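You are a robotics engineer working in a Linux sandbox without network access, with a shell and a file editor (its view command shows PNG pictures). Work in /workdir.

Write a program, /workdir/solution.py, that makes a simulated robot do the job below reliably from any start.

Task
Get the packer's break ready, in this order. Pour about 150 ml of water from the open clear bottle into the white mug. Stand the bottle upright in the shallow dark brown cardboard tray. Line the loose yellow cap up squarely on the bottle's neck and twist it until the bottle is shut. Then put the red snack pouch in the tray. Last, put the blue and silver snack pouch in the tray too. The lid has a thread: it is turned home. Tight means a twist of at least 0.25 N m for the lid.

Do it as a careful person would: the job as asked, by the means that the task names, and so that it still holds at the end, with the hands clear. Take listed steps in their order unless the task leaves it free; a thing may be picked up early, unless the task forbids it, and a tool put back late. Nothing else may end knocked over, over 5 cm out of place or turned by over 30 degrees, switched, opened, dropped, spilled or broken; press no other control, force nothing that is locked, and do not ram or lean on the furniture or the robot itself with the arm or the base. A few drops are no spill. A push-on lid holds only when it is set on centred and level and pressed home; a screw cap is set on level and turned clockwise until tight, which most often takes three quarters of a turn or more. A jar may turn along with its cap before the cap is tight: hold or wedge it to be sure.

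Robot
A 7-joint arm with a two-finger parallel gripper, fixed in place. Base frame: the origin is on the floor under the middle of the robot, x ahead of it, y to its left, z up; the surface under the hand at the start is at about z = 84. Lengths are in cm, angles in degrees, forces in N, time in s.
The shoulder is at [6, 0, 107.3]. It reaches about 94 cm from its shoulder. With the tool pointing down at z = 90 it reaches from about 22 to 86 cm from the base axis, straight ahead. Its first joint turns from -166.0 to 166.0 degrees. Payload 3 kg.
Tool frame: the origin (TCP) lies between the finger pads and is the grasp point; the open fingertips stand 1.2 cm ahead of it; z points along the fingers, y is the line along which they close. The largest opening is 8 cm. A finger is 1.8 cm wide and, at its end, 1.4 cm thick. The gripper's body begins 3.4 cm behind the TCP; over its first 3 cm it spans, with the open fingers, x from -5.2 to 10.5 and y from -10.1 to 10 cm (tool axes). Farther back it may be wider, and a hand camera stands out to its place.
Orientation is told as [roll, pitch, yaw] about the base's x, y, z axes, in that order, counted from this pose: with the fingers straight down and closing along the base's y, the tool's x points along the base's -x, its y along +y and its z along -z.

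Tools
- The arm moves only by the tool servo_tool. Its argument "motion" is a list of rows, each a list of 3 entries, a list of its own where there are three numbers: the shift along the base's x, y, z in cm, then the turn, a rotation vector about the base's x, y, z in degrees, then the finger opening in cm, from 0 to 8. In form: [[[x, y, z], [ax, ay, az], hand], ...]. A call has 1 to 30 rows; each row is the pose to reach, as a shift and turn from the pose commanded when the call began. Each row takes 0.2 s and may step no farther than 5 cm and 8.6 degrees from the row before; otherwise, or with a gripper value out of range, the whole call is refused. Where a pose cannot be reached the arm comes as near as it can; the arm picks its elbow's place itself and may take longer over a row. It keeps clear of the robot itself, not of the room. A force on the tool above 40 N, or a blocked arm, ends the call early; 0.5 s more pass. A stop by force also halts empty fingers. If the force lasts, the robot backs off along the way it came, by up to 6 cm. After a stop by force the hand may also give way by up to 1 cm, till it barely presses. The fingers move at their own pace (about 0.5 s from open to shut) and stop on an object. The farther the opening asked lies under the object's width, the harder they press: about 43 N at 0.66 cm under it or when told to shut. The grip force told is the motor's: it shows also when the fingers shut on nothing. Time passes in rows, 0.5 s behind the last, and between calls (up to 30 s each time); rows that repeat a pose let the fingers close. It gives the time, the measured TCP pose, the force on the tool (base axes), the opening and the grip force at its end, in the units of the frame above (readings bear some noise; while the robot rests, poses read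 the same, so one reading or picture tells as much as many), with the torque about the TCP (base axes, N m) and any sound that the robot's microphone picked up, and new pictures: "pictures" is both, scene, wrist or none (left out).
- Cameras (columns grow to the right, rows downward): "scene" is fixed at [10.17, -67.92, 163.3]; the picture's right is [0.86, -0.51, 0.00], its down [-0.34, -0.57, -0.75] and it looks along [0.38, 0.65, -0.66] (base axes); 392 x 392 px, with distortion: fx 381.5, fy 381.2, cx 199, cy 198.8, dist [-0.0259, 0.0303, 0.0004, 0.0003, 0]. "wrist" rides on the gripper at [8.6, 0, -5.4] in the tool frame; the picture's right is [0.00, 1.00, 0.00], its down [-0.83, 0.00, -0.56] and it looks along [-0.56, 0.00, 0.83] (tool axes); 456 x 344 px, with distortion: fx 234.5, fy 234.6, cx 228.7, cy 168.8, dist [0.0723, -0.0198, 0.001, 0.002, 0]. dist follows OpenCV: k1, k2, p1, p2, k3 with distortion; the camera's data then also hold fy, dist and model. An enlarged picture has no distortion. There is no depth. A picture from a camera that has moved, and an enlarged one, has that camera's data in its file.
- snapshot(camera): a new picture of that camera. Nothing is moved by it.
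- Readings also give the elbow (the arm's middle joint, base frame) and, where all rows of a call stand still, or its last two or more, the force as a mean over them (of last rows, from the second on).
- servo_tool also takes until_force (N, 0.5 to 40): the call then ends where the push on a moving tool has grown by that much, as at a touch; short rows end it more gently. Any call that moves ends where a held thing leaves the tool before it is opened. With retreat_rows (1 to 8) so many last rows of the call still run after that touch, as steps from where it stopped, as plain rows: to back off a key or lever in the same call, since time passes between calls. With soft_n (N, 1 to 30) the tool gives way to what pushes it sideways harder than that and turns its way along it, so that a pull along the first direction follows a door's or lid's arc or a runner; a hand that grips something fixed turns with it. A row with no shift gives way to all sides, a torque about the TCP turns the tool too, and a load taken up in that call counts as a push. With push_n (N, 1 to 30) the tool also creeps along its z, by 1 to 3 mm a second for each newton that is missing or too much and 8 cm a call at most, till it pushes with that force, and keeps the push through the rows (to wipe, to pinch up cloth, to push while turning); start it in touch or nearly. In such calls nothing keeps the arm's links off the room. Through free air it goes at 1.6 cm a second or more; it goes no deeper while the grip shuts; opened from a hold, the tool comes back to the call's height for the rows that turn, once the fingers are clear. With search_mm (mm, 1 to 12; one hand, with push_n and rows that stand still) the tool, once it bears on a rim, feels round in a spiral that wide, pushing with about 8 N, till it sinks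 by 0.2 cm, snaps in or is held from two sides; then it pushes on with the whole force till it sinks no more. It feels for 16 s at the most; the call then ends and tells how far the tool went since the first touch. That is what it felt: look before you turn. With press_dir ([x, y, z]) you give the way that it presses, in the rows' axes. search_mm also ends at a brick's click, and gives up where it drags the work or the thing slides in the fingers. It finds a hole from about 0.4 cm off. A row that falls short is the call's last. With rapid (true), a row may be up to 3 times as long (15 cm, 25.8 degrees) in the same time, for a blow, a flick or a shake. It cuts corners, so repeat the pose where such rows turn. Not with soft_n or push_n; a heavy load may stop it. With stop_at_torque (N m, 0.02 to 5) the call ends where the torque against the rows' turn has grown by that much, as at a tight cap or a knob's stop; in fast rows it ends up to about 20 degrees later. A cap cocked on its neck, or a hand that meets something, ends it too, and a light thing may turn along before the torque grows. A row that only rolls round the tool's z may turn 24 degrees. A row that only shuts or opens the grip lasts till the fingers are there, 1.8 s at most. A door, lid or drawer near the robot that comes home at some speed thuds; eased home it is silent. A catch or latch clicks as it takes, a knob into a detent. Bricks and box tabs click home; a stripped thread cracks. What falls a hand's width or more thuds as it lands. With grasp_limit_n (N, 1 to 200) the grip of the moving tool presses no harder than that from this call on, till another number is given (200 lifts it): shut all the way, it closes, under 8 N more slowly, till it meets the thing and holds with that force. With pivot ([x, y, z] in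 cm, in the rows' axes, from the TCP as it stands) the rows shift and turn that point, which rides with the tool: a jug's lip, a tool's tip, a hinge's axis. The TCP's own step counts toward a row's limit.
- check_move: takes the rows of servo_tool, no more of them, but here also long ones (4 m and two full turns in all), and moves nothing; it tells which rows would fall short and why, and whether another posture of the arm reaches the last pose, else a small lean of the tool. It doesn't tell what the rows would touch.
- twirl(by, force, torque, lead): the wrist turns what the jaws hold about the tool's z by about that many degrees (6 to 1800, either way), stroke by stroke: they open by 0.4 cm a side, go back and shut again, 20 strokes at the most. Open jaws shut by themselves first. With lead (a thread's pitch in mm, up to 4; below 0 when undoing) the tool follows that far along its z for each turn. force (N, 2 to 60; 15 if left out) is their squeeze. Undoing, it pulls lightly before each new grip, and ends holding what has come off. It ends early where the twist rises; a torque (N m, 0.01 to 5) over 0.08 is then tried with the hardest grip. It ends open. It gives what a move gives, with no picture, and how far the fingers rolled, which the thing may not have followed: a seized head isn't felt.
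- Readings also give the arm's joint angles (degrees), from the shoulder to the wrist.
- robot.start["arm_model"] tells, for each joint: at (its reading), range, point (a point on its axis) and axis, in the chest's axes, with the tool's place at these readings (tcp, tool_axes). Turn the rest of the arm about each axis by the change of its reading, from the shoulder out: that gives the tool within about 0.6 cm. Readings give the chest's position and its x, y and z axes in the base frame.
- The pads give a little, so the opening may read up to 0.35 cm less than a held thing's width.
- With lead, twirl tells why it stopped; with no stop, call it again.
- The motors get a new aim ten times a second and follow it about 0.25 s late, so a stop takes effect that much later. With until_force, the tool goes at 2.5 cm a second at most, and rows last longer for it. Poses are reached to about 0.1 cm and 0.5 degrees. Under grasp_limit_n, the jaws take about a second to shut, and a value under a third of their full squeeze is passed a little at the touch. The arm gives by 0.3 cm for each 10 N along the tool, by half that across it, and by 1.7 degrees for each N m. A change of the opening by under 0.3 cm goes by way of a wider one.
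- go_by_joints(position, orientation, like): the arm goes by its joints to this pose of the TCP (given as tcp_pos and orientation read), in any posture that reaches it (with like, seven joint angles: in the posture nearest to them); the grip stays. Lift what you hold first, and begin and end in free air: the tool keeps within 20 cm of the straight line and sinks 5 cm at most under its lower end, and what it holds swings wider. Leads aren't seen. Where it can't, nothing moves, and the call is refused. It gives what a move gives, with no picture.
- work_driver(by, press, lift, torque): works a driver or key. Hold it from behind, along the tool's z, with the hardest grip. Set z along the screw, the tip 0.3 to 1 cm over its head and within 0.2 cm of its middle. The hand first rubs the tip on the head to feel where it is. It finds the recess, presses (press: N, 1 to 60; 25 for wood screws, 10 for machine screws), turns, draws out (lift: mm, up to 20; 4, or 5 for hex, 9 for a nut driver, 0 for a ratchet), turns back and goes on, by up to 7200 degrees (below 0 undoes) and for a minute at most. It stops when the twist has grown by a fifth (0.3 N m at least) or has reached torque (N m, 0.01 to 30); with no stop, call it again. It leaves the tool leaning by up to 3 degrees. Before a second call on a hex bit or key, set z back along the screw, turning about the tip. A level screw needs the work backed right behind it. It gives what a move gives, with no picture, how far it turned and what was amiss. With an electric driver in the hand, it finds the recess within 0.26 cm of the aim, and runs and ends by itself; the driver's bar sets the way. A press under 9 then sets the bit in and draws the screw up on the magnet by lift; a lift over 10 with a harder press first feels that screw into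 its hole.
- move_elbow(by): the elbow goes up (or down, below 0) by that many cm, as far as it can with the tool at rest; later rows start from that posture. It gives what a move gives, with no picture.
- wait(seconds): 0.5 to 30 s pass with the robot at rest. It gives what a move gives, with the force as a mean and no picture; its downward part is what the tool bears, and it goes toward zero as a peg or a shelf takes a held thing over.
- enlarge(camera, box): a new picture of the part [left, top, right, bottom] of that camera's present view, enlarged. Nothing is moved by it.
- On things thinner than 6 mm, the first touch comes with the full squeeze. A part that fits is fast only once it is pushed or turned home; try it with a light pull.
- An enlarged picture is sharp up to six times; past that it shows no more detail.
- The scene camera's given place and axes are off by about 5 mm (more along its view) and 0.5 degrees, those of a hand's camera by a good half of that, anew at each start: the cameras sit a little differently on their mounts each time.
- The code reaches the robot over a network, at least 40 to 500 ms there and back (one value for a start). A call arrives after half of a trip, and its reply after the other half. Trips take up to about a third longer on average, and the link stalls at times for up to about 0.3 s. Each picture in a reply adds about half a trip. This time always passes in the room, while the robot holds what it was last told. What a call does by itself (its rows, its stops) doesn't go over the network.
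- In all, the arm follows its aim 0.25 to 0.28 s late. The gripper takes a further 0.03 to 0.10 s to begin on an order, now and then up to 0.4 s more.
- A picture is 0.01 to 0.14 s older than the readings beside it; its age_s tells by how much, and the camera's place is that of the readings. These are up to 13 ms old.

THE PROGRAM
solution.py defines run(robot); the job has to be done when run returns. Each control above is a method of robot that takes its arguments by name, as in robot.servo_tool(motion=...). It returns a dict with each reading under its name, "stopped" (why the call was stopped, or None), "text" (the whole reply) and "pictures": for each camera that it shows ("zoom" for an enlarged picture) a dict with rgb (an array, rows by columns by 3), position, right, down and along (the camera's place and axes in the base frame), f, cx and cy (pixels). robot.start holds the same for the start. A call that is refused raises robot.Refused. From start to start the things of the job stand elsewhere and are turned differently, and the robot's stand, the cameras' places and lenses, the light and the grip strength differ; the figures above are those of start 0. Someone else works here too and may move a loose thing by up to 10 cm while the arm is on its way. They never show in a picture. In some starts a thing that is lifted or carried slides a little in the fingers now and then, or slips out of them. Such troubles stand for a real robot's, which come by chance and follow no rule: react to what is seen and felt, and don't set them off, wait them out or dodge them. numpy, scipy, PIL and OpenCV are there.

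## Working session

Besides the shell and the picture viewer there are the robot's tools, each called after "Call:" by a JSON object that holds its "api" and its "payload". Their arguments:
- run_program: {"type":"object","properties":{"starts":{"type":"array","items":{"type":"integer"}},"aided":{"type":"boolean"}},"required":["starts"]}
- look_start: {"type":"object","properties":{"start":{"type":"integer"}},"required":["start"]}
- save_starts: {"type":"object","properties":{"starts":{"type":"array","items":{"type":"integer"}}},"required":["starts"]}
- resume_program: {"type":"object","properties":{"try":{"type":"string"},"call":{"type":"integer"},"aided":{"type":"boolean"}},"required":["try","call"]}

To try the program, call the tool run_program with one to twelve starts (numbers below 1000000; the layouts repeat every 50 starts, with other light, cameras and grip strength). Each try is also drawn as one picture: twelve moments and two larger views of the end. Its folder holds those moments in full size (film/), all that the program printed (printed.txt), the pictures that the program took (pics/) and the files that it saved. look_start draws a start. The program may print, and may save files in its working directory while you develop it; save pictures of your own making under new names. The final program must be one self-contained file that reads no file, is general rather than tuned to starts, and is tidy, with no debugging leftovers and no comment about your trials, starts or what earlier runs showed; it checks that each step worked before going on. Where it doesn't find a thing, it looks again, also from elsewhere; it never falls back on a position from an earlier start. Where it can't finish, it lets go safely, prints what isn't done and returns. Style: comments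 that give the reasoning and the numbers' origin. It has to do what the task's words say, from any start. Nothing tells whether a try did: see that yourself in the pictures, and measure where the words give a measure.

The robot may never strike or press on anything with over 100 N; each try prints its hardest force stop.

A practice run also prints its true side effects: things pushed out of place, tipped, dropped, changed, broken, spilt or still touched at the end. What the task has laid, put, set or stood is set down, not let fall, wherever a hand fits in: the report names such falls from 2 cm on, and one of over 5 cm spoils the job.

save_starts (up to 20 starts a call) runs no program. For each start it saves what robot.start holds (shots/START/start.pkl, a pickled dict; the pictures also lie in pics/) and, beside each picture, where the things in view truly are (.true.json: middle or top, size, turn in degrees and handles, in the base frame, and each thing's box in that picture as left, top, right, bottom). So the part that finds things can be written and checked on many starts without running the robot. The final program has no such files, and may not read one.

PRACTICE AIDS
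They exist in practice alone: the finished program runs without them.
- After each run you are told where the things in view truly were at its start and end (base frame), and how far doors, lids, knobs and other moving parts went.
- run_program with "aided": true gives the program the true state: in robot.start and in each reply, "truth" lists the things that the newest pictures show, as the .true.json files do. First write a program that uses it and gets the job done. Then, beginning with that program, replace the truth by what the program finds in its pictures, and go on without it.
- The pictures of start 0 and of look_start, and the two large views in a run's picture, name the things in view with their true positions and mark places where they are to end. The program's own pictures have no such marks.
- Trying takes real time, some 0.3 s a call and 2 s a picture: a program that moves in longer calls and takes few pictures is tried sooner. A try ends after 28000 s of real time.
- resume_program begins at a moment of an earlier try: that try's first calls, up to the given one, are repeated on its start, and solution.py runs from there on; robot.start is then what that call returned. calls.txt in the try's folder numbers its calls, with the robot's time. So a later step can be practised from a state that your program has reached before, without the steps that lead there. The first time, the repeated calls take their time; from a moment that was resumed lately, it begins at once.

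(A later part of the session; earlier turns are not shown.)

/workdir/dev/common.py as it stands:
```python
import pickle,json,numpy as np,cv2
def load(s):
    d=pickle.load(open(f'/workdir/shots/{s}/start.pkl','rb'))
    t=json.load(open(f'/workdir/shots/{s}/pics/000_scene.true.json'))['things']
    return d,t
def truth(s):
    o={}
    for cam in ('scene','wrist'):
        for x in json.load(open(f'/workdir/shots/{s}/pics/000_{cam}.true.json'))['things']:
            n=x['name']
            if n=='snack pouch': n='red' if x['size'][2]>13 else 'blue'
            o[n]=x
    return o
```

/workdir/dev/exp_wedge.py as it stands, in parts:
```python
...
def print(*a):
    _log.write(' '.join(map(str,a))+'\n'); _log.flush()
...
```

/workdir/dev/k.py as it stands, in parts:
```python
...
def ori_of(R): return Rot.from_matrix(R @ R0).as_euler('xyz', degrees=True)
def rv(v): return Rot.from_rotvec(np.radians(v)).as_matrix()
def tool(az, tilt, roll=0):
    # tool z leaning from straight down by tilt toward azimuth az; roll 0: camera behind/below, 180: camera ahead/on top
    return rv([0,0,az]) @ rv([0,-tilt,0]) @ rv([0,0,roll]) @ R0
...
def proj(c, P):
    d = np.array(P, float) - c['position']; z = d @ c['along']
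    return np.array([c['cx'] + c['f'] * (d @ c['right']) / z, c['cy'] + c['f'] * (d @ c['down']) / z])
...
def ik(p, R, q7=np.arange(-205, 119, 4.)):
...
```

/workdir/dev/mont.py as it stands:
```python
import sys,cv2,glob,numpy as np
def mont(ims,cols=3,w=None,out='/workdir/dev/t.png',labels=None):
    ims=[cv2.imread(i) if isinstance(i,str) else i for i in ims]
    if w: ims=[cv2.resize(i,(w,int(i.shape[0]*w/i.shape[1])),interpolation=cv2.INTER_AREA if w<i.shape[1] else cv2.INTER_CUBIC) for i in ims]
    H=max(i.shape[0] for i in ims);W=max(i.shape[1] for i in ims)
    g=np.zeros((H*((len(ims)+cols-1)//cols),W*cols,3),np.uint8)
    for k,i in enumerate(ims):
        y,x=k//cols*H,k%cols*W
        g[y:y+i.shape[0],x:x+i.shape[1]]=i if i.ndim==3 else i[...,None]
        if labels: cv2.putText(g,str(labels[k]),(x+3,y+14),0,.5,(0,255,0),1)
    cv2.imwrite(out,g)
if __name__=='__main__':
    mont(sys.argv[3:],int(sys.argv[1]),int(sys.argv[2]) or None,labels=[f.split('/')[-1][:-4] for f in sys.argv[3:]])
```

Call:
{"api": "run_program", "payload": {"starts": [0,1,2,6,7,9,13,15,16,19,32,36], "aided": true}}

```text
start 0: the program ran to its end; ended at 20 s after 14 calls; force stops 0; side effects: none; picture: runs/011_start0/film.png
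truly, at the start (base frame, cm): water bottle middle [37.3, -13.1, 94.6], turned -179.0 degrees; mug middle [42.1, -35.1, 88.7], turned -106.0 degrees; card tray inside top [88.3, 2.0, 84.4], turned -63.0 degrees; snack pouch middle [70.0, 12.5, 91.1], turned 124.0 degrees; card tray middle [88.3, 2.0, 86.7], turned -63.0 degrees; snack pouch middle [40.6, -21.5, 89.5], turned -155.0 degrees; lid middle [47.0, 10.0, 84.6], turned -90.0 degrees
truly, at the end (base frame, cm): water bottle middle [37.3, -13.1, 94.6], turned -179.0 degrees; mug middle [42.1, -35.1, 88.7], turned -106.0 degrees; snack pouch middle [70.0, 12.5, 91.1], turned 124.0 degrees; card tray middle [88.3, 2.0, 86.7], turned -63.0 degrees; snack pouch middle [40.6, -21.5, 89.5], turned -155.0 degrees; small carton front flap middle [62.7, -48.5, 99.5], turned to 104.0 degrees (shut 0.0, open 110.0); small carton right flap middle [69.5, -57.2, 99.1], turned to 98.0 degrees (shut 0.0, open 110.0); small carton left flap middle [69.5, -39.3, 99.0], turned to 108.0 degrees (shut 0.0, open 110.0); small carton back flap middle [76.2, -48.5, 99.5], turned to 102.0 degrees (shut 0.0, open 110.0)
truly, parts that move: tall carton right flap turns from 0 (shut) to 150 (open) degrees: 213.3 at the start, 213.3 to 213.3 on the way, 213.3 at the end; large carton right flap turns from 0 (shut) to 150 (open) degrees: 214.3 at the start, 214.3 to 214.3 on the way, 214.3 at the end; ochre carton right flap turns from 0 (shut) to 150 (open) degrees: 217.2 at the start, 217.2 to 217.2 on the way, 217.2 at the end; wide carton right flap turns from 0 (shut) to 150 (open) degrees: 226.2 at the start, 226.2 to 226.2 on the way, 226.2 at the end; huge carton right flap turns from 0 (shut) to 150 (open) degrees: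 241 at the start, 241 to 241 on the way, 241 at the end; small carton left flap turns from 0 (shut) to 110 (open) degrees: 108 at the start, 108 to 108 on the way, 108 at the end; small carton front flap turns from 0 (shut) to 110 (open) degrees: 104 at the start, 104 to 104 on the way, 104 at the end; small carton right flap turns from 0 (shut) to 110 (open) degrees: 98 at the start, 98 to 98 on the way, 98 at the end

start 1: the program ran to its end; ended at 19 s after 14 calls; force stops 0; side effects: none; picture: runs/011_start1/film.png
truly, at the start (base frame, cm): water bottle middle [31.7, 22.5, 94.6], turned 96.0 degrees; mug middle [28.2, 33.8, 88.7], turned -129.0 degrees; card tray inside top [70.3, 59.9, 84.4], turned 100.0 degrees; snack pouch middle [45.3, 42.5, 91.1], turned 80.0 degrees; card tray middle [70.3, 59.9, 86.7], turned 100.0 degrees; snack pouch middle [44.4, 28.2, 89.5], turned 132.0 degrees; small carton front flap middle [75.1, 13.6, 99.5], turned to 104.0 degrees (shut 0.0, open 110.0)
truly, at the end (base frame, cm): water bottle middle [31.7, 22.5, 94.6], turned 96.0 degrees; mug middle [28.2, 33.8, 88.7], turned -129.0 degrees; card tray inside top [70.3, 59.9, 84.4], turned 100.0 degrees; snack pouch middle [45.3, 42.5, 91.1], turned 80.0 degrees; card tray middle [70.3, 59.9, 86.7], turned 100.0 degrees; snack pouch middle [44.4, 28.2, 89.5], turned 132.0 degrees; small carton front flap middle [75.1, 13.6, 99.5], turned to 104.0 degrees (shut 0.0, open 110.0); small carton left flap middle [73.4, 24.9, 99.0], turned to 108.0 degrees (shut 0.0, open 110.0); small carton back flap middle [84.6, 23.2, 99.5], turned to 102.0 degrees (shut 0.0, open 110.0); small carton right flap middle [86.1, 12.3, 99.1], turned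 to 98.0 degrees (shut 0.0, open 110.0)
truly, parts that move: small carton front flap turns from 0 (shut) to 110 (open) degrees: 104 at the start, 104 to 104 on the way, 104 at the end; tall carton right flap turns from 0 (shut) to 150 (open) degrees: 213.3 at the start, 213.3 to 213.3 on the way, 213.3 at the end; large carton right flap turns from 0 (shut) to 150 (open) degrees: 214.3 at the start, 214.3 to 214.3 on the way, 214.3 at the end; ochre carton right flap turns from 0 (shut) to 150 (open) degrees: 217.2 at the start, 217.2 to 217.2 on the way, 217.2 at the end; tall carton front flap turns from 0 (shut) to 150 (open) degrees: 211.3 at the start, 211.3 to 211.3 on the way, 211.3 at the end; large carton front flap turns from 0 (shut) to 150 (open) degrees: 213.3 at the start, 213.3 to 213.3 on the way, 213.3 at the end; wide carton right flap turns from 0 (shut) to 150 (open) degrees: 226.2 at the start, 226.2 to 226.2 on the way, 226.2 at the end; ochre carton front flap turns from 0 (shut) to 150 (open) degrees: 218.2 at the start, 218.2 to 218.2 on the way, 218.2 at the end

start 2: the program ran to its end; ended at 17 s after 14 calls; force stops 0; side effects: none; picture: runs/011_start2/film.png
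truly, at the start (base frame, cm): water bottle middle [50.1, 25.3, 94.6], turned 155.0 degrees; mug middle [44.2, 12.3, 88.7], turned 177.0 degrees; card tray inside top [67.5, 49.6, 84.4], turned 150.0 degrees; snack pouch middle [52.7, 61.1, 91.1], turned 101.0 degrees; card tray middle [67.5, 49.6, 86.7], turned 150.0 degrees; snack pouch middle [61.6, -6.4, 89.5], turned -70.0 degrees; lid middle [22.6, 43.8, 84.6], turned -45.0 degrees; ochre carton right flap middle [29.6, 92.3, 110.3], turned to 217.2 degrees (shut 0.0, open 150.0)
truly, at the end (base frame, cm): water bottle middle [50.1, 25.3, 94.6], turned 155.0 degrees; mug middle [44.2, 12.3, 88.7], turned 177.0 degrees; card tray inside top [67.5, 49.6, 84.4], turned 150.0 degrees; snack pouch middle [52.7, 61.1, 91.1], turned 101.0 degrees; card tray middle [67.5, 49.6, 86.7], turned 150.0 degrees; snack pouch middle [61.6, -6.4, 89.5], turned -70.0 degrees; small carton front flap middle [75.1, 13.6, 99.5], turned to 104.0 degrees (shut 0.0, open 110.0); small carton right flap middle [86.1, 12.2, 99.1], turned to 98.0 degrees (shut 0.0, open 110.0)
truly, parts that move: ochre carton right flap turns from 0 (shut) to 150 (open) degrees: 217.2 at the start, 217.2 to 217.2 on the way, 217.2 at the end; large carton right flap turns from 0 (shut) to 150 (open) degrees: 214.3 at the start, 214.3 to 214.3 on the way, 214.3 at the end; wide carton right flap turns from 0 (shut) to 150 (open) degrees: 226.2 at the start, 226.2 to 226.2 on the way, 226.2 at the end; tall carton right flap turns from 0 (shut) to 150 (open) degrees: 213.3 at the start, 213.3 to 213.3 on the way, 213.3 at the end; small carton left flap turns from 0 (shut) to 110 (open) degrees: 108 at the start, 108 to 108 on the way, 108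 at the end; small carton back flap turns from 0 (shut) to 110 (open) degrees: 102 at the start, 102 to 102 on the way, 102 at the end; small carton front flap turns from 0 (shut) to 110 (open) degrees: 104 at the start, 104 to 104 on the way, 104 at the end; small carton right flap turns from 0 (shut) to 110 (open) degrees: 98 at the start, 98 to 98 on the way, 98 at the end

start 6: the program ran to its end; ended at 20 s after 14 calls; force stops 0; side effects: none; picture: runs/011_start6/film.png
truly, at the start (base frame, cm): water bottle middle [33.3, 42.2, 94.6], turned -93.0 degrees; mug middle [54.1, 14.1, 88.7], turned 118.0 degrees; card tray inside top [86.4, 7.1, 84.4], turned 100.0 degrees; snack pouch middle [73.2, 33.9, 91.1], turned -28.0 degrees; card tray middle [86.4, 7.1, 86.7], turned 100.0 degrees; snack pouch middle [33.1, 14.0, 89.5], turned 127.0 degrees; lid middle [42.0, 40.0, 84.6], turned -90.0 degrees
truly, at the end (base frame, cm): water bottle middle [33.3, 42.2, 94.6], turned -93.0 degrees; mug middle [54.1, 14.1, 88.7], turned 118.0 degrees; card tray inside top [86.4, 7.1, 84.4], turned 100.0 degrees; snack pouch middle [73.2, 33.9, 91.1], turned -28.0 degrees; card tray middle [86.4, 7.1, 86.7], turned 100.0 degrees; snack pouch middle [33.1, 14.0, 89.5], turned 127.0 degrees; small carton left flap middle [64.5, -9.3, 99.0], turned to 108.0 degrees (shut 0.0, open 110.0); small carton back flap middle [71.2, -18.5, 99.5], turned to 102.0 degrees (shut 0.0, open 110.0); pick list sheet middle [119.2, -12.2, 133.0], its own corners [[108.5, 2.4, 133.1], [109.0, -27.2, 133.0], [130.0, -26.9, 133.0], [129.4, 2.8, 133.0]], 100% lying open
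truly, parts that move: small carton front flap turns from 0 (shut) to 110 (open) degrees: 104 at the start, 104 to 104 on the way, 104 at the end; small carton left flap turns from 0 (shut) to 110 (open) degrees: 108 at the start, 108 to 108 on the way, 108 at the end; large carton front flap turns from 0 (shut) to 150 (open) degrees: 213.3 at the start, 213.3 to 213.3 on the way, 213.3 at the end; ochre carton front flap turns from 0 (shut) to 150 (open) degrees: 218.2 at the start, 218.2 to 218.2 on the way, 218.2 at the end; tall carton front flap turns from 0 (shut) to 150 (open) degrees: 211.3 at the start, 211.3 to 211.3 on the way, 211.3 at the end; small carton back flap turns from 0 (shut) to 110 (open) degrees: 102 at the start, 102 to 102 on the way, 102 at the end

start 7: the program ran to its end; ended at 18 s after 14 calls; force stops 0; side effects: none; picture: runs/011_start7/film.png
truly, at the start (base frame, cm): water bottle middle [44.7, 27.3, 94.6], turned 0.0 degrees; mug middle [26.3, 29.3, 88.7], turned 108.0 degrees; card tray inside top [81.0, 47.1, 84.4], turned -41.0 degrees; snack pouch middle [64.3, 58.9, 91.1], turned -89.0 degrees; card tray middle [81.0, 47.1, 86.7], turned -41.0 degrees; snack pouch middle [74.0, 7.0, 89.5], turned -162.0 degrees; small carton front flap middle [75.1, 13.6, 99.5], turned to 104.0 degrees (shut 0.0, open 110.0); small carton left flap middle [73.4, 24.9, 99.0], turned to 108.0 degrees (shut 0.0, open 110.0); small carton back flap middle [84.6, 23.1, 99.5], turned to 102.0 degrees (shut 0.0, open 110.0); small carton right flap middle [86.1, 12.2, 99.1], turned to 98.0 degrees (shut 0.0, open 110.0); small carton middle [79.9, 18.4, 90.2], turned -45.0 degrees
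truly, at the end (base frame, cm): water bottle middle [44.7, 27.3, 94.6], turned 0.0 degrees; mug middle [26.3, 29.3, 88.7], turned 108.0 degrees; card tray inside top [81.0, 47.1, 84.4], turned -41.0 degrees; snack pouch middle [64.3, 58.9, 91.1], turned -89.0 degrees; card tray middle [81.0, 47.1, 86.7], turned -41.0 degrees; snack pouch middle [74.0, 7.0, 89.5], turned -162.0 degrees; small carton front flap middle [75.1, 13.6, 99.5], turned to 104.0 degrees (shut 0.0, open 110.0); small carton right flap middle [86.1, 12.2, 99.1], turned to 98.0 degrees (shut 0.0, open 110.0)
truly, parts that move: small carton front flap turns from 0 (shut) to 110 (open) degrees: 104 at the start, 104 to 104 on the way, 104 at the end; small carton left flap turns from 0 (shut) to 110 (open) degrees: 108 at the start, 108 to 108 on the way, 108 at the end; small carton back flap turns from 0 (shut) to 110 (open) degrees: 102 at the start, 102 to 102 on the way, 102 at the end; small carton right flap turns from 0 (shut) to 110 (open) degrees: 98 at the start, 98 to 98 on the way, 98 at the end; tall carton right flap turns from 0 (shut) to 150 (open) degrees: 213.3 at the start, 213.3 to 213.3 on the way, 213.3 at the end; large carton right flap turns from 0 (shut) to 150 (open) degrees: 214.3 at the start, 214.3 to 214.3 on the way, 214.3 at the end; ochre carton right flap turns from 0 (shut) to 150 (open) degrees: 217.2 at the start, 217.2 to 217.2 on the way, 217.2 at the end

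start 9: the program ran to its end; ended at 16 s after 14 calls; force stops 0; side effects: none; picture: runs/011_start9/film.png
truly, at the start (base frame, cm): water bottle middle [21.3, 43.2, 94.6], turned 136.0 degrees; mug middle [53.5, 38.1, 88.7], turned -53.0 degrees; card tray inside top [63.1, 68.4, 84.4], turned -112.0 degrees; snack pouch middle [45.1, 52.9, 91.1], turned -43.0 degrees; card tray middle [63.1, 68.4, 86.7], turned -112.0 degrees; snack pouch middle [53.5, 15.8, 89.5], turned 23.0 degrees; small carton front flap middle [82.2, 13.6, 99.5], turned to 104.0 degrees (shut 0.0, open 110.0); small carton left flap middle [80.4, 24.9, 99.0], turned to 108.0 degrees (shut 0.0, open 110.0)
truly, at the end (base frame, cm): water bottle middle [21.3, 43.2, 94.6], turned 136.0 degrees; mug middle [53.5, 38.1, 88.7], turned -53.0 degrees; card tray inside top [63.1, 68.4, 84.4], turned -112.0 degrees; snack pouch middle [45.1, 52.9, 91.1], turned -43.0 degrees; card tray middle [63.1, 68.4, 86.7], turned -112.0 degrees; snack pouch middle [53.5, 15.8, 89.5], turned 23.0 degrees; small carton front flap middle [82.2, 13.6, 99.5], turned to 104.0 degrees (shut 0.0, open 110.0); small carton left flap middle [80.4, 24.9, 99.0], turned to 108.0 degrees (shut 0.0, open 110.0); small carton back flap middle [91.7, 23.2, 99.5], turned to 102.0 degrees (shut 0.0, open 110.0); small carton right flap middle [93.1, 12.3, 99.1], turned to 98.0 degrees (shut 0.0, open 110.0)
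truly, parts that move: small carton front flap turns from 0 (shut) to 110 (open) degrees: 104 at the start, 104 to 104 on the way, 104 at the end; small carton left flap turns from 0 (shut) to 110 (open) degrees: 108 at the start, 108 to 108 on the way, 108 at the end; tall carton right flap turns from 0 (shut) to 150 (open) degrees: 213.3 at the start, 213.3 to 213.3 on the way, 213.3 at the end; tall carton front flap turns from 0 (shut) to 150 (open) degrees: 211.3 at the start, 211.3 to 211.3 on the way, 211.3 at the end; large carton right flap turns from 0 (shut) to 150 (open) degrees: 214.3 at the start, 214.3 to 214.3 on the way, 214.3 at the end; ochre carton right flap turns from 0 (shut) to 150 (open) degrees: 217.2 at the start, 217.2 to 217.2 on the way, 217.2 at the end; large carton front flap turns from 0 (shut) to 150 (open) degrees: 213.3 at the start, 213.3 to 213.3 on the way, 213.3 at the end; ochre carton front flap turns from 0 (shut) to 150 (open) degrees: 218.2 at the start, 218.2 to 218.2 on the way, 218.2 at the end

start 13: the program ran to its end; ended at 24 s after 14 calls; force stops 0; side effects: none; picture: runs/011_start13/film.png
truly, at the start (base frame, cm): water bottle middle [30.3, 29.1, 94.6], turned -65.0 degrees; mug middle [43.9, 23.4, 88.7], turned 126.0 degrees; card tray inside top [65.5, 37.6, 84.4], turned 92.0 degrees; snack pouch middle [42.8, 45.1, 91.1], turned 27.0 degrees; card tray middle [65.5, 37.6, 86.7], turned 92.0 degrees; snack pouch middle [71.6, 3.2, 89.5], turned 155.0 degrees; lid middle [22.6, 36.8, 84.6], turned -45.0 degrees
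truly, at the end (base frame, cm): water bottle middle [30.3, 29.1, 94.6], turned -65.0 degrees; mug middle [43.9, 23.4, 88.7], turned 126.0 degrees; card tray inside top [65.5, 37.6, 84.4], turned 92.0 degrees; snack pouch middle [42.8, 45.1, 91.1], turned 27.0 degrees; card tray middle [65.5, 37.6, 86.7], turned 92.0 degrees; snack pouch middle [71.6, 3.2, 89.5], turned 155.0 degrees; small carton front flap middle [75.1, 6.5, 99.5], turned to 104.0 degrees (shut 0.0, open 110.0); small carton right flap middle [86.1, 5.2, 99.1], turned to 98.0 degrees (shut 0.0, open 110.0); small carton back flap middle [84.6, 16.1, 99.5], turned to 102.0 degrees (shut 0.0, open 110.0); small carton left flap middle [73.4, 17.8, 99.0], turned to 108.0 degrees (shut 0.0, open 110.0)
truly, parts that move: tall carton right flap turns from 0 (shut) to 150 (open) degrees: 213.3 at the start, 213.3 to 213.3 on the way, 213.3 at the end; large carton right flap turns from 0 (shut) to 150 (open) degrees: 214.3 at the start, 214.3 to 214.3 on the way, 214.3 at the end; ochre carton right flap turns from 0 (shut) to 150 (open) degrees: 217.2 at the start, 217.2 to 217.2 on the way, 217.2 at the end; wide carton right flap turns from 0 (shut) to 150 (open) degrees: 226.2 at the start, 226.2 to 226.2 on the way, 226.2 at the end; huge carton right flap turns from 0 (shut) to 150 (open) degrees: 241 at the start, 241 to 241 on the way, 241 at the end; small carton left flap turns from 0 (shut) to 110 (open) degrees: 108 at the start, 108 to 108 on the way, 108 at the end; small carton front flap turns from 0 (shut) to 110 (open) degrees: 104 at the start, 104 to 104 on the way, 104 at the end; small carton right flap turns from 0 (shut) to 110 (open) degrees: 98 at the start, 98 to 98 on the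 way, 98 at the end

start 15: the program ran to its end; ended at 16 s after 14 calls; force stops 0; side effects: none; picture: runs/011_start15/film.png
truly, at the start (base frame, cm): water bottle middle [40.9, 40.0, 94.6], turned 93.0 degrees; mug middle [37.1, 24.5, 88.7], turned -66.0 degrees; card tray inside top [76.3, 50.4, 84.4], turned 13.0 degrees; snack pouch middle [61.8, 71.4, 91.1], turned -167.0 degrees; card tray middle [76.3, 50.4, 86.7], turned 13.0 degrees; snack pouch middle [45.4, 30.8, 89.5], turned 49.0 degrees; small carton front flap middle [75.1, 13.6, 99.5], turned to 104.0 degrees (shut 0.0, open 110.0)
truly, at the end (base frame, cm): water bottle middle [40.9, 40.0, 94.6], turned 93.0 degrees; mug middle [37.1, 24.5, 88.7], turned -66.0 degrees; card tray inside top [76.3, 50.4, 84.4], turned 13.0 degrees; snack pouch middle [61.8, 71.4, 91.1], turned -167.0 degrees; card tray middle [76.3, 50.4, 86.7], turned 13.0 degrees; snack pouch middle [45.4, 30.8, 89.5], turned 49.0 degrees; small carton front flap middle [75.1, 13.6, 99.5], turned to 104.0 degrees (shut 0.0, open 110.0); small carton left flap middle [73.4, 24.9, 99.0], turned to 108.0 degrees (shut 0.0, open 110.0); small carton right flap middle [86.1, 12.3, 99.1], turned to 98.0 degrees (shut 0.0, open 110.0); small carton back flap middle [84.6, 23.2, 99.5], turned to 102.0 degrees (shut 0.0, open 110.0)
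truly, parts that move: small carton front flap turns from 0 (shut) to 110 (open) degrees: 104 at the start, 104 to 104 on the way, 104 at the end; tall carton right flap turns from 0 (shut) to 150 (open) degrees: 213.3 at the start, 213.3 to 213.3 on the way, 213.3 at the end; large carton right flap turns from 0 (shut) to 150 (open) degrees: 214.3 at the start, 214.3 to 214.3 on the way, 214.3 at the end; ochre carton right flap turns from 0 (shut) to 150 (open) degrees: 217.2 at the start, 217.2 to 217.2 on the way, 217.2 at the end; tall carton front flap turns from 0 (shut) to 150 (open) degrees: 211.3 at the start, 211.3 to 211.3 on the way, 211.3 at the end; wide carton right flap turns from 0 (shut) to 150 (open) degrees: 226.2 at the start, 226.2 to 226.2 on the way, 226.2 at the end; large carton front flap turns from 0 (shut) to 150 (open) degrees: 213.3 at the start, 213.3 to 213.3 on the way, 213.3 at the end; small carton left flap turns from 0 (shut) to 110 (open) degrees: 108 at the start, 108 to 108 on the way, 108 at the end

start 16: the program crashed; ended at 6 s after 4 calls; force stops 0; side effects: none; picture: runs/011_start16/film.png
truly, at the start (base frame, cm): water bottle middle [18.1, 37.5, 94.6], turned 161.0 degrees; mug middle [37.0, 47.9, 88.7], turned -104.0 degrees; card tray inside top [19.2, 82.0, 84.4], turned 3.0 degrees; snack pouch middle [18.3, 58.4, 91.1], turned 43.0 degrees; card tray middle [19.2, 82.0, 86.7], turned 3.0 degrees; snack pouch middle [58.7, 27.8, 89.5], turned 149.0 degrees; lid middle [5.0, 37.0, 84.6], turned 0.0 degrees
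truly, at the end (base frame, cm): water bottle middle [18.1, 37.5, 94.6], turned 161.0 degrees; mug middle [37.0, 47.9, 88.7], turned -104.0 degrees; card tray inside top [19.2, 82.0, 84.4], turned 3.0 degrees; snack pouch middle [18.3, 58.4, 91.1], turned 43.0 degrees; card tray middle [19.2, 82.0, 86.7], turned 3.0 degrees; snack pouch middle [58.7, 27.8, 89.5], turned 149.0 degrees
Traceback (most recent call last):
  File "solution.py", line 111, in run
    r=a.go(p,R,Q[0]); print(r['clock'],Q[0],r['joint angles'])
  File "solution.py", line 37, in go
    s.last = s.r.go_by_joints(position=list(map(float, p)), orientation=ori_of(R).tolist(), **kw); s.sync(); return s.last
             ~~~~~~~~~~~~~~~~^^^^^^^^^^^^^^^^^^^^^^^^^^^^^^^^^^^^^^^^^^^^^^^^^^^^^^^^^^^^^^^^^^^^
Refused: it found no way there; nothing moved

start 19: the program crashed; ended at 7 s after 6 calls; force stops 0; side effects: none; picture: runs/011_start19/film.png
truly, at the start (base frame, cm): water bottle middle [35.2, 54.9, 94.6], turned 16.0 degrees; mug middle [55.7, 34.1, 88.7], turned -50.0 degrees; card tray inside top [73.3, 48.3, 84.4], turned -132.0 degrees; snack pouch middle [65.3, 68.0, 91.1], turned -105.0 degrees; card tray middle [73.3, 48.3, 86.7], turned -132.0 degrees; snack pouch middle [45.5, 27.5, 89.5], turned 27.0 degrees; lid middle [26.1, 47.4, 84.6], turned -45.0 degrees
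truly, at the end (base frame, cm): water bottle middle [35.2, 54.9, 94.6], turned 16.0 degrees; mug middle [55.7, 34.1, 88.7], turned -50.0 degrees; card tray inside top [73.3, 48.3, 84.4], turned -132.0 degrees; snack pouch middle [65.3, 68.0, 91.1], turned -105.0 degrees; card tray middle [73.3, 48.3, 86.7], turned -132.0 degrees; snack pouch middle [45.5, 27.5, 89.5], turned 27.0 degrees
Traceback (most recent call last):
  File "solution.py", line 111, in run
    r=a.go(p,R,Q[0]); print(r['clock'],Q[0],r['joint angles'])
  File "solution.py", line 37, in go
    s.last = s.r.go_by_joints(position=list(map(float, p)), orientation=ori_of(R).tolist(), **kw); s.sync(); return s.last
             ~~~~~~~~~~~~~~~~^^^^^^^^^^^^^^^^^^^^^^^^^^^^^^^^^^^^^^^^^^^^^^^^^^^^^^^^^^^^^^^^^^^^
Refused: it found no way there; nothing moved

start 32: the program ran to its end; ended at 18 s after 14 calls; force stops 0; side effects: none; picture: runs/011_start32/film.png
truly, at the start (base frame, cm): water bottle middle [40.9, 19.6, 94.6], turned 82.0 degrees; mug middle [55.7, -20.2, 88.7], turned -174.0 degrees; card tray inside top [82.8, 32.7, 84.4], turned 44.0 degrees; snack pouch middle [53.8, 26.7, 91.1], turned 81.0 degrees; card tray middle [82.8, 32.7, 86.7], turned 44.0 degrees; snack pouch middle [77.8, -39.4, 89.5], turned 111.0 degrees; lid middle [36.8, 8.5, 84.6], turned -45.0 degrees
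truly, at the end (base frame, cm): water bottle middle [40.9, 19.6, 94.6], turned 82.0 degrees; mug middle [55.7, -20.2, 88.7], turned -174.0 degrees; card tray inside top [82.8, 32.7, 84.4], turned 44.0 degrees; snack pouch middle [53.8, 26.7, 91.1], turned 81.0 degrees; card tray middle [82.8, 32.7, 86.7], turned 44.0 degrees; snack pouch middle [77.8, -39.4, 89.5], turned 111.0 degrees
truly, parts that move: tall carton right flap turns from 0 (shut) to 150 (open) degrees: 213.3 at the start, 213.3 to 213.3 on the way, 213.3 at the end; large carton right flap turns from 0 (shut) to 150 (open) degrees: 214.3 at the start, 214.3 to 214.3 on the way, 214.3 at the end; ochre carton right flap turns from 0 (shut) to 150 (open) degrees: 217.2 at the start, 217.2 to 217.2 on the way, 217.2 at the end; tall carton front flap turns from 0 (shut) to 150 (open) degrees: 211.3 at the start, 211.3 to 211.3 on the way, 211.3 at the end; wide carton right flap turns from 0 (shut) to 150 (open) degrees: 226.2 at the start, 226.2 to 226.2 on the way, 226.2 at the end; large carton front flap turns from 0 (shut) to 150 (open) degrees: 213.3 at the start, 213.3 to 213.3 on the way, 213.3 at the end; small carton left flap turns from 0 (shut) to 110 (open) degrees: 108 at the start, 108 to 108 on the way, 108 at the end

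start 36: the program ran to its end; ended at 22 s after 14 calls; force stops 0; side effects: none; picture: runs/011_start36/film.png
truly, at the start (base frame, cm): water bottle middle [22.9, 46.4, 94.6], turned -72.0 degrees; mug middle [40.6, 37.9, 88.7], turned 158.0 degrees; card tray inside top [41.6, 70.9, 84.4], turned -168.0 degrees; snack pouch middle [13.5, 82.7, 91.1], turned 104.0 degrees; card tray middle [41.6, 70.9, 86.7], turned -168.0 degrees; snack pouch middle [73.7, 44.5, 89.5], turned -19.0 degrees; tall carton right flap middle [-19.0, 76.5, 117.8], turned to 213.3 degrees (shut 0.0, open 150.0); large carton right flap middle [-16.6, 76.6, 113.9], turned to 214.3 degrees (shut 0.0, open 150.0); ochre carton right flap middle [-14.4, 76.1, 110.3], turned to 217.2 degrees (shut 0.0, open 150.0); wide carton right flap middle [-12.7, 77.5, 104.0], turned to 226.2 degrees (shut 0.0, open 150.0); huge carton right flap middle [-11.7, 76.2, 97.5], turned to 241.0 degrees (shut 0.0, open 150.0)
truly, at the end (base frame, cm): water bottle middle [22.9, 46.4, 94.6], turned -72.0 degrees; mug middle [40.6, 37.9, 88.7], turned 158.0 degrees; card tray inside top [41.6, 70.9, 84.4], turned -168.0 degrees; snack pouch middle [13.5, 82.7, 91.1], turned 104.0 degrees; card tray middle [41.6, 70.9, 86.7], turned -168.0 degrees; snack pouch middle [73.7, 44.5, 89.5], turned -19.0 degrees; small carton front flap middle [73.5, 52.7, 99.5], turned to 104.0 degrees (shut 0.0, open 110.0)
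truly, parts that move: tall carton right flap turns from 0 (shut) to 150 (open) degrees: 213.3 at the start, 213.3 to 213.3 on the way, 213.3 at the end; large carton right flap turns from 0 (shut) to 150 (open) degrees: 214.3 at the start, 214.3 to 214.3 on the way, 214.3 at the end; ochre carton right flap turns from 0 (shut) to 150 (open) degrees: 217.2 at the start, 217.2 to 217.2 on the way, 217.2 at the end; wide carton right flap turns from 0 (shut) to 150 (open) degrees: 226.2 at the start, 226.2 to 226.2 on the way, 226.2 at the end; huge carton right flap turns from 0 (shut) to 150 (open) degrees: 241 at the start, 241 to 241 on the way, 241 at the end; small carton left flap turns from 0 (shut) to 110 (open) degrees: 108 at the start, 108 to 108 on the way, 108 at the end; small carton front flap turns from 0 (shut) to 110 (open) degrees: 104 at the start, 104 to 104 on the way, 104 at the end
```

```bash
cd /workdir; stat -c '%z %n' runs/011*/solution.py | cut -c12-19,36- | tr '\n' ' '; cat runs/011_start7/log.txt; cd dev; python3 -c "
from mont import *
import pickle
ims=[]
for s in (7,15,36):
    p,T=pickle.load(open(f'../runs/011_start{s}/survey.pkl','rb')); ims+=[x['rgb'][...,::-1] for x in p[2:8]]
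mont(ims,6,300)"
```

```text
14:23:56 runs/011_start0/solution.py 14:24:48 runs/011_start1/solution.py 14:24:17 runs/011_start13/solution.py 14:24:36 runs/011_start15/solution.py 14:23:52 runs/011_start16/solution.py 14:24:20 runs/011_start19/solution.py 14:24:14 runs/011_start2/solution.py 14:23:49 runs/011_start32/solution.py 14:24:42 runs/011_start36/solution.py 14:24:39 runs/011_start6/solution.py 14:24:16 runs/011_start7/solution.py 14:23:51 runs/011_start9/solution.py 3.0 [ -7.6   -6.06  -0.1   78.12  -0.01 122.94   0.01] [-5.8, -6.3, -1.8, 78.4, 0.0, 122.6, 0.0]
5.3 [ 34.4   -6.06  -0.1   78.12  -0.01 122.94   0.01] [33.2, -6.0, 1.1, 78.1, -0.2, 123.0, 0.0]
7.6 [ 76.4   -6.06  -0.1   78.12  -0.01 122.94   0.01] [71.6, -6.0, 4.4, 78.1, 0.2, 122.9, -0.4]
13.0 [  62.51   10.46    0.08   73.32   -0.02   62.22 -179.99] [58.9, 10.6, 4.2, 73.1, -0.9, 62.5, -179.6]
15.0 [  30.51   10.46    0.08   73.32   -0.02   62.22 -179.99] [31.5, 10.7, -1.2, 72.9, 0.4, 62.6, -180.2]
17.8 [  -1.49   10.46    0.08   73.32   -0.02   62.22 -179.99] [0.8, 10.4, -2.5, 73.5, 0.4, 62.2, -180.2]
```

View /workdir/dev/t.png

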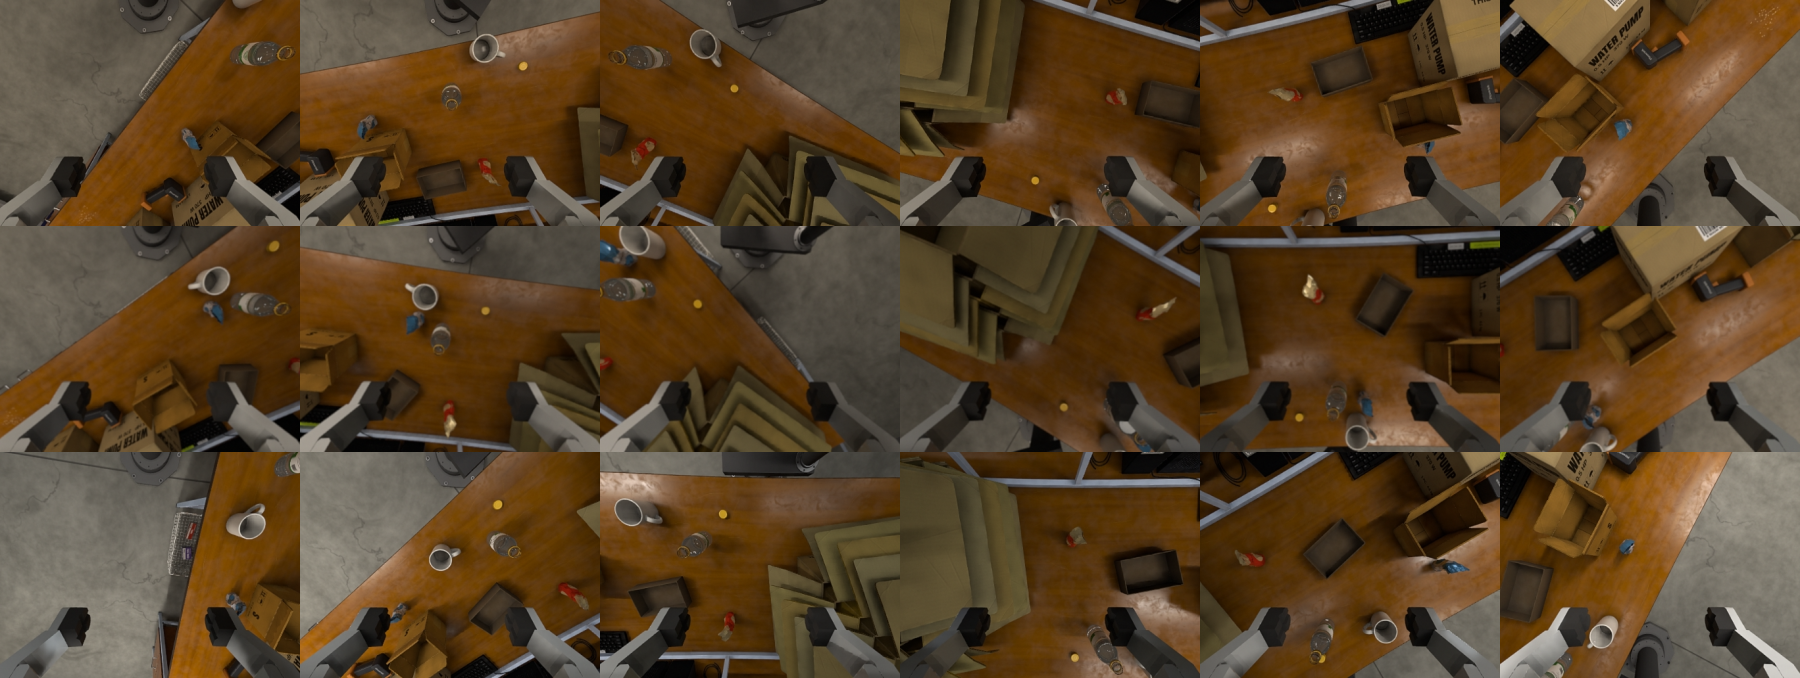

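```bash
cd /workdir
cat runs/011_start16/log.txt runs/011_start19/log.txt; cd dev; python3 -c "
from k import *
from common import load
np.set_printoptions(precision=1,suppress=True,linewidth=150)
for s,da in ((16,0),(19,42)):
    c=load(s)[0]['pictures']['scene'];P=c['position']+c['along']*(90-c['position'][2])/c['along'][2]
    a0=np.degrees(np.arctan2(P[1],P[0]-6))
    p=np.array([6,0,137])+rv([0,0,a0+da])@[42,0,0]; R=tool(a0+da,-15,0)
    Q=ik(p,R,np.array([.01])); Q=Q[np.argsort(np.abs(Q[:,2])+np.abs(Q[:,4]))]; print(p,ori_of(R),Q)
"; for s in 0 1 2 6 9 13 15 32 36; do cut -d']' -f1 ../runs/011_start$s/log.txt | awk '{printf "%s|",$0}' | tr -s ' ' | sed 's/ [-0-9.]* [-0-9.]* [-0-9.]* [-0-9.]* [-0-9.]* [-0-9.]*|/|/g'; echo; done
```

```text
off [-0.11 -0.24 -0.37]
5.1 [ 56.11  -6.06  -0.1   78.12  -0.01 122.94   0.01] [60.4, -6.0, -4.0, 78.0, -0.3, 123.0, 0.5]
3.5 [ 17.3   -6.06  -0.1   78.12  -0.01 122.94   0.01] [17.4, -6.0, -0.4, 78.0, 0.3, 123.0, -0.1]
6.0 [ 59.3   -6.06  -0.1   78.12  -0.01 122.94   0.01] [55.0, -5.9, 3.9, 78.0, 0.2, 123.2, -0.5]
[  0.2  41.6 137. ] [ 0. 15. 98.] [[ 98.1  -6.1  -0.1  78.1  -0.  122.9   0. ]]
[ -2.1  41.2 137. ] [  0.   15.  101.2] [[101.3  -6.1  -0.1  78.1  -0.  122.9   0. ]]
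3.6 [-37.23|6.2 [ 4.77|8.6 [ 46.77|14.0 [ 16.69|17.0 [ -15.31|19.3 [ -47.31|
3.0 [-22.93|5.5 [ 19.07|8.0 [ 61.07|13.4 [ 78.43|16.3 [ 46.43|18.6 [ 14.43|
4.3 [ -4.48|6.4 [ 37.52|8.5 [ 79.52|13.8 [ 63.27|15.5 [ 31.27|17.3 [ -0.73|
4.8 [-42.42|7.0 [ -0.42|9.5 [ 41.58|14.8 [ 63.|16.9 [ 31.|19.1 [ -1.|
2.3 [ 9.62|4.4 [ 51.62|6.6 [ 93.62|11.8 [ 76.38|14.4 [ 44.38|16.2 [ 12.38|
4.6 [-31.29|7.5 [ 10.71|10.6 [ 52.71|16.4 [ 66.19|19.5 [ 34.19|22.6 [ 2.19|
2.7 [ 10.56|4.8 [ 52.56|7.1 [ 94.56|12.2 [ 75.74|14.0 [ 43.74|15.8 [ 11.74|
off [ 0.38 0.01 -0.22|3.6 [-38.45|5.9 [ 3.55|8.0 [ 45.55|13.2 [ 32.21|15.9 [ 0.21|18.0 [ -31.79|
7.1 [ 7.23|9.2 [ 49.23|11.3 [ 91.23|16.4 [ 91.|19.0 [ 59.|21.7 [ 27.|
```

```bash
cd /workdir; python3 dev/mont.py 4 392 $(ls runs/011_start16/film/*.png | tail -1) $(ls runs/011_start9/film/*.png | sed -n 6p) shots/38/pics/000_scene.png shots/14/pics/000_scene.png
```

```text
(no output)
```

View /workdir/dev/t.png

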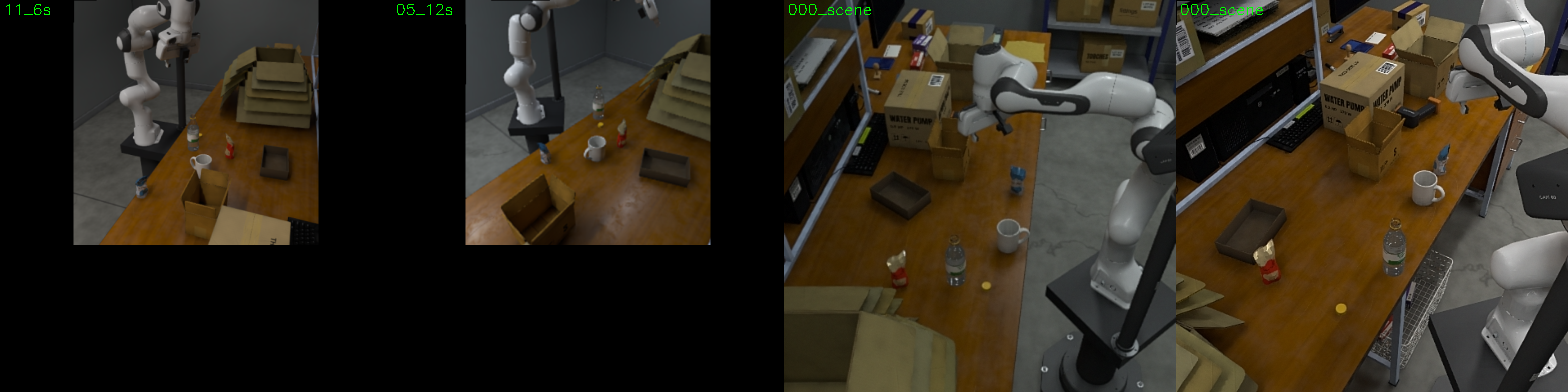

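```bash
cd /workdir/dev; python3 -c "
from k import *
from common import load
from mont import mont
np.set_printoptions(precision=1,suppress=True,linewidth=150)
def ray(s,u,v):
    c=load(s)[0]['pictures']['scene'];d=c['along']+c['right']*(u-c['cx'])/c['f']+c['down']*(v-c['cy'])/c['f'];return c['position'],d/np.linalg.norm(d)
def tri(*o):
    A=0;b=0
    for x in o:
        p,d=ray(*x);M=np.eye(3)-np.outer(d,d);A=A+M;b=b+M@p
    return np.linalg.solve(A,b)
print(tri((38,382,159),(14,372,197)),tri((38,359,145),(14,342,170)),tri((38,360,166),(14,350,213)), tri((38,338,347),(7,80,158),(9,146,160)))
ims=[]
for s in (16,26,33,21):
    c=load(s)[0]['pictures']['scene'];im=cv2.resize(c['rgb'][...,::-1],None,fx=2,fy=2);im=(255*(im/255)**.6).astype(np.uint8)
    for z in range(80,181,10):
      for x in (-14,-4,6):
        u=proj(c,[x,17,z])*2; cv2.circle(im,tuple(u.astype(int)),2,(0,0,255) if z==150 else (0,255,0),-1)
    ims.append(im)
mont([ims[0][:400,100:600],ims[1][:400,284:],ims[2][:400,284:]],3)
"
```

```text
[-14.3  25.3 154.7] [ -9.   26.3 155. ] [ -9.2  23.2 147.1] [-15.9  17.5  72.3]
```

View /workdir/dev/t.png

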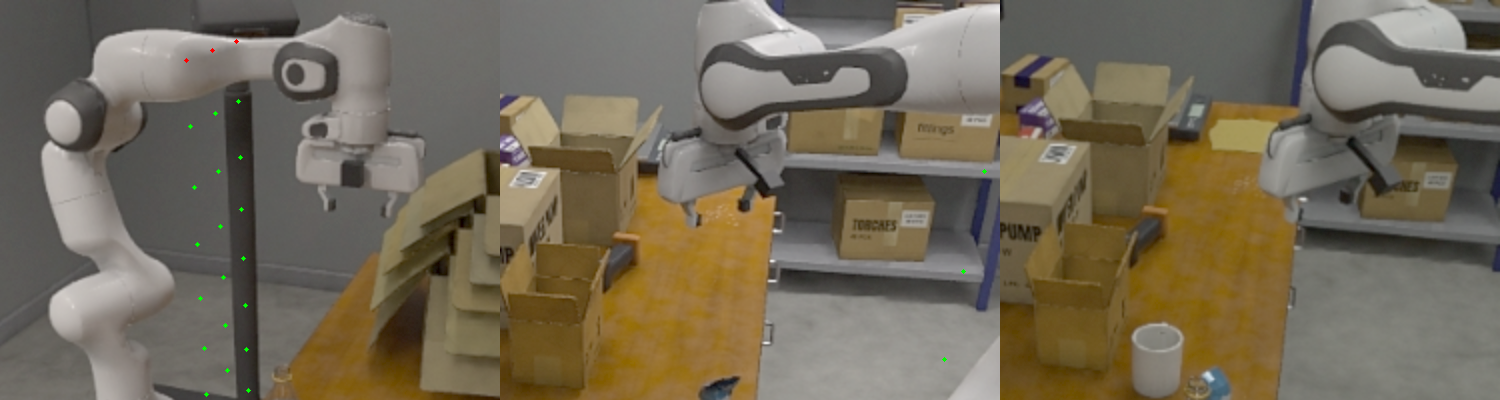

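```bash
cd /workdir/dev; cat > t2.py <<'E'
from k import *
from mont import mont
np.set_printoptions(precision=2,suppress=True,linewidth=170)
S=[0,1,2,6,7,9,13,15,32,36]
ims=[]
for s in S:
    P,T=pickle.load(open(f'../runs/011_start{s}/survey.pkl','rb'))
    out={}
    for c in P[2:8]:
        K=np.array([[c['f'],0,c['cx']],[0,c['fy'],c['cy']],[0,0,1]]); im=cv2.GaussianBlur(cv2.undistort(c['rgb'],K,c['dist']).astype(np.float32),(0,0),1)
        m=(im[...,2]<.3*im[...,0])&(im[...,1]<.68*im[...,0])&(im[...,0]>30); ref=np.median(im[m],0); out.setdefault('tab',[]).append(ref)
        mg=T['mug'];y=np.radians(mg['yaw'])
        for n,p in [('cap',np.array(T['lid']['centre'])+[0,0,.6]),('tray',np.array(T['card tray']['centre'])),('blue',np.array(T['blue']['centre'])+[0,0,3]),('red',np.array(T['red']['centre'])-[0,0,0]),('mug',np.array(mg['centre'])+[-1.9*np.cos(y),-1.9*np.sin(y),3])]:
            u=proj(c,p).round().astype(int)
            if 3<u[0]<452 and 3<u[1]<235: out.setdefault(n,[]).append(im[u[1],u[0]])
        out.setdefault('fing',[]).append(im[320,45])
    print(s,*['%s %s'%(k,np.median(v,0).round().astype(int)) for k,v in out.items()])
    if s in (7,36,1):
      for c in (P[3],P[6]):
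        im=cv2.GaussianBlur(c['rgb'].astype(np.float32),(0,0),1)+1
        f=lambda x,a,b:cv2.applyColorMap((np.clip((x-a)/(b-a),0,1)*255).astype(np.uint8),cv2.COLORMAP_TURBO)
        ims+=[(255*(c['rgb'][...,::-1]/255)**.7).astype(np.uint8),f(im[...,2]/im[...,0],0,1),f(im[...,1]/im[...,0]-.42*im[...,2]/im[...,0],.4,.8)]
mont(ims,6,300)
E
python3 t2.py
```

```text
0 tab [80 52  9] cap [168 141  49] tray [52 45 35] blue [ 51  86 117] red [129 104  76] mug [61 63 62] fing [104 111 119]Traceback (most recent call last):
  File "/workdir/dev/t2.py", line 13, in <module>
    for n,p in [('cap',np.array(T['lid']['centre'])+[0,0,.6]),('tray',np.array(T['card tray']['centre'])),('blue',np.array(T['blue']['centre'])+[0,0,3]),('red',np.array(T['red']['centre'])-[0,0,0]),('mug',np.array(mg['centre'])+[-1.9*np.cos(y),-1.9*np.sin(y),3])]:
                                ~^^^^^^^
KeyError: 'lid'
```

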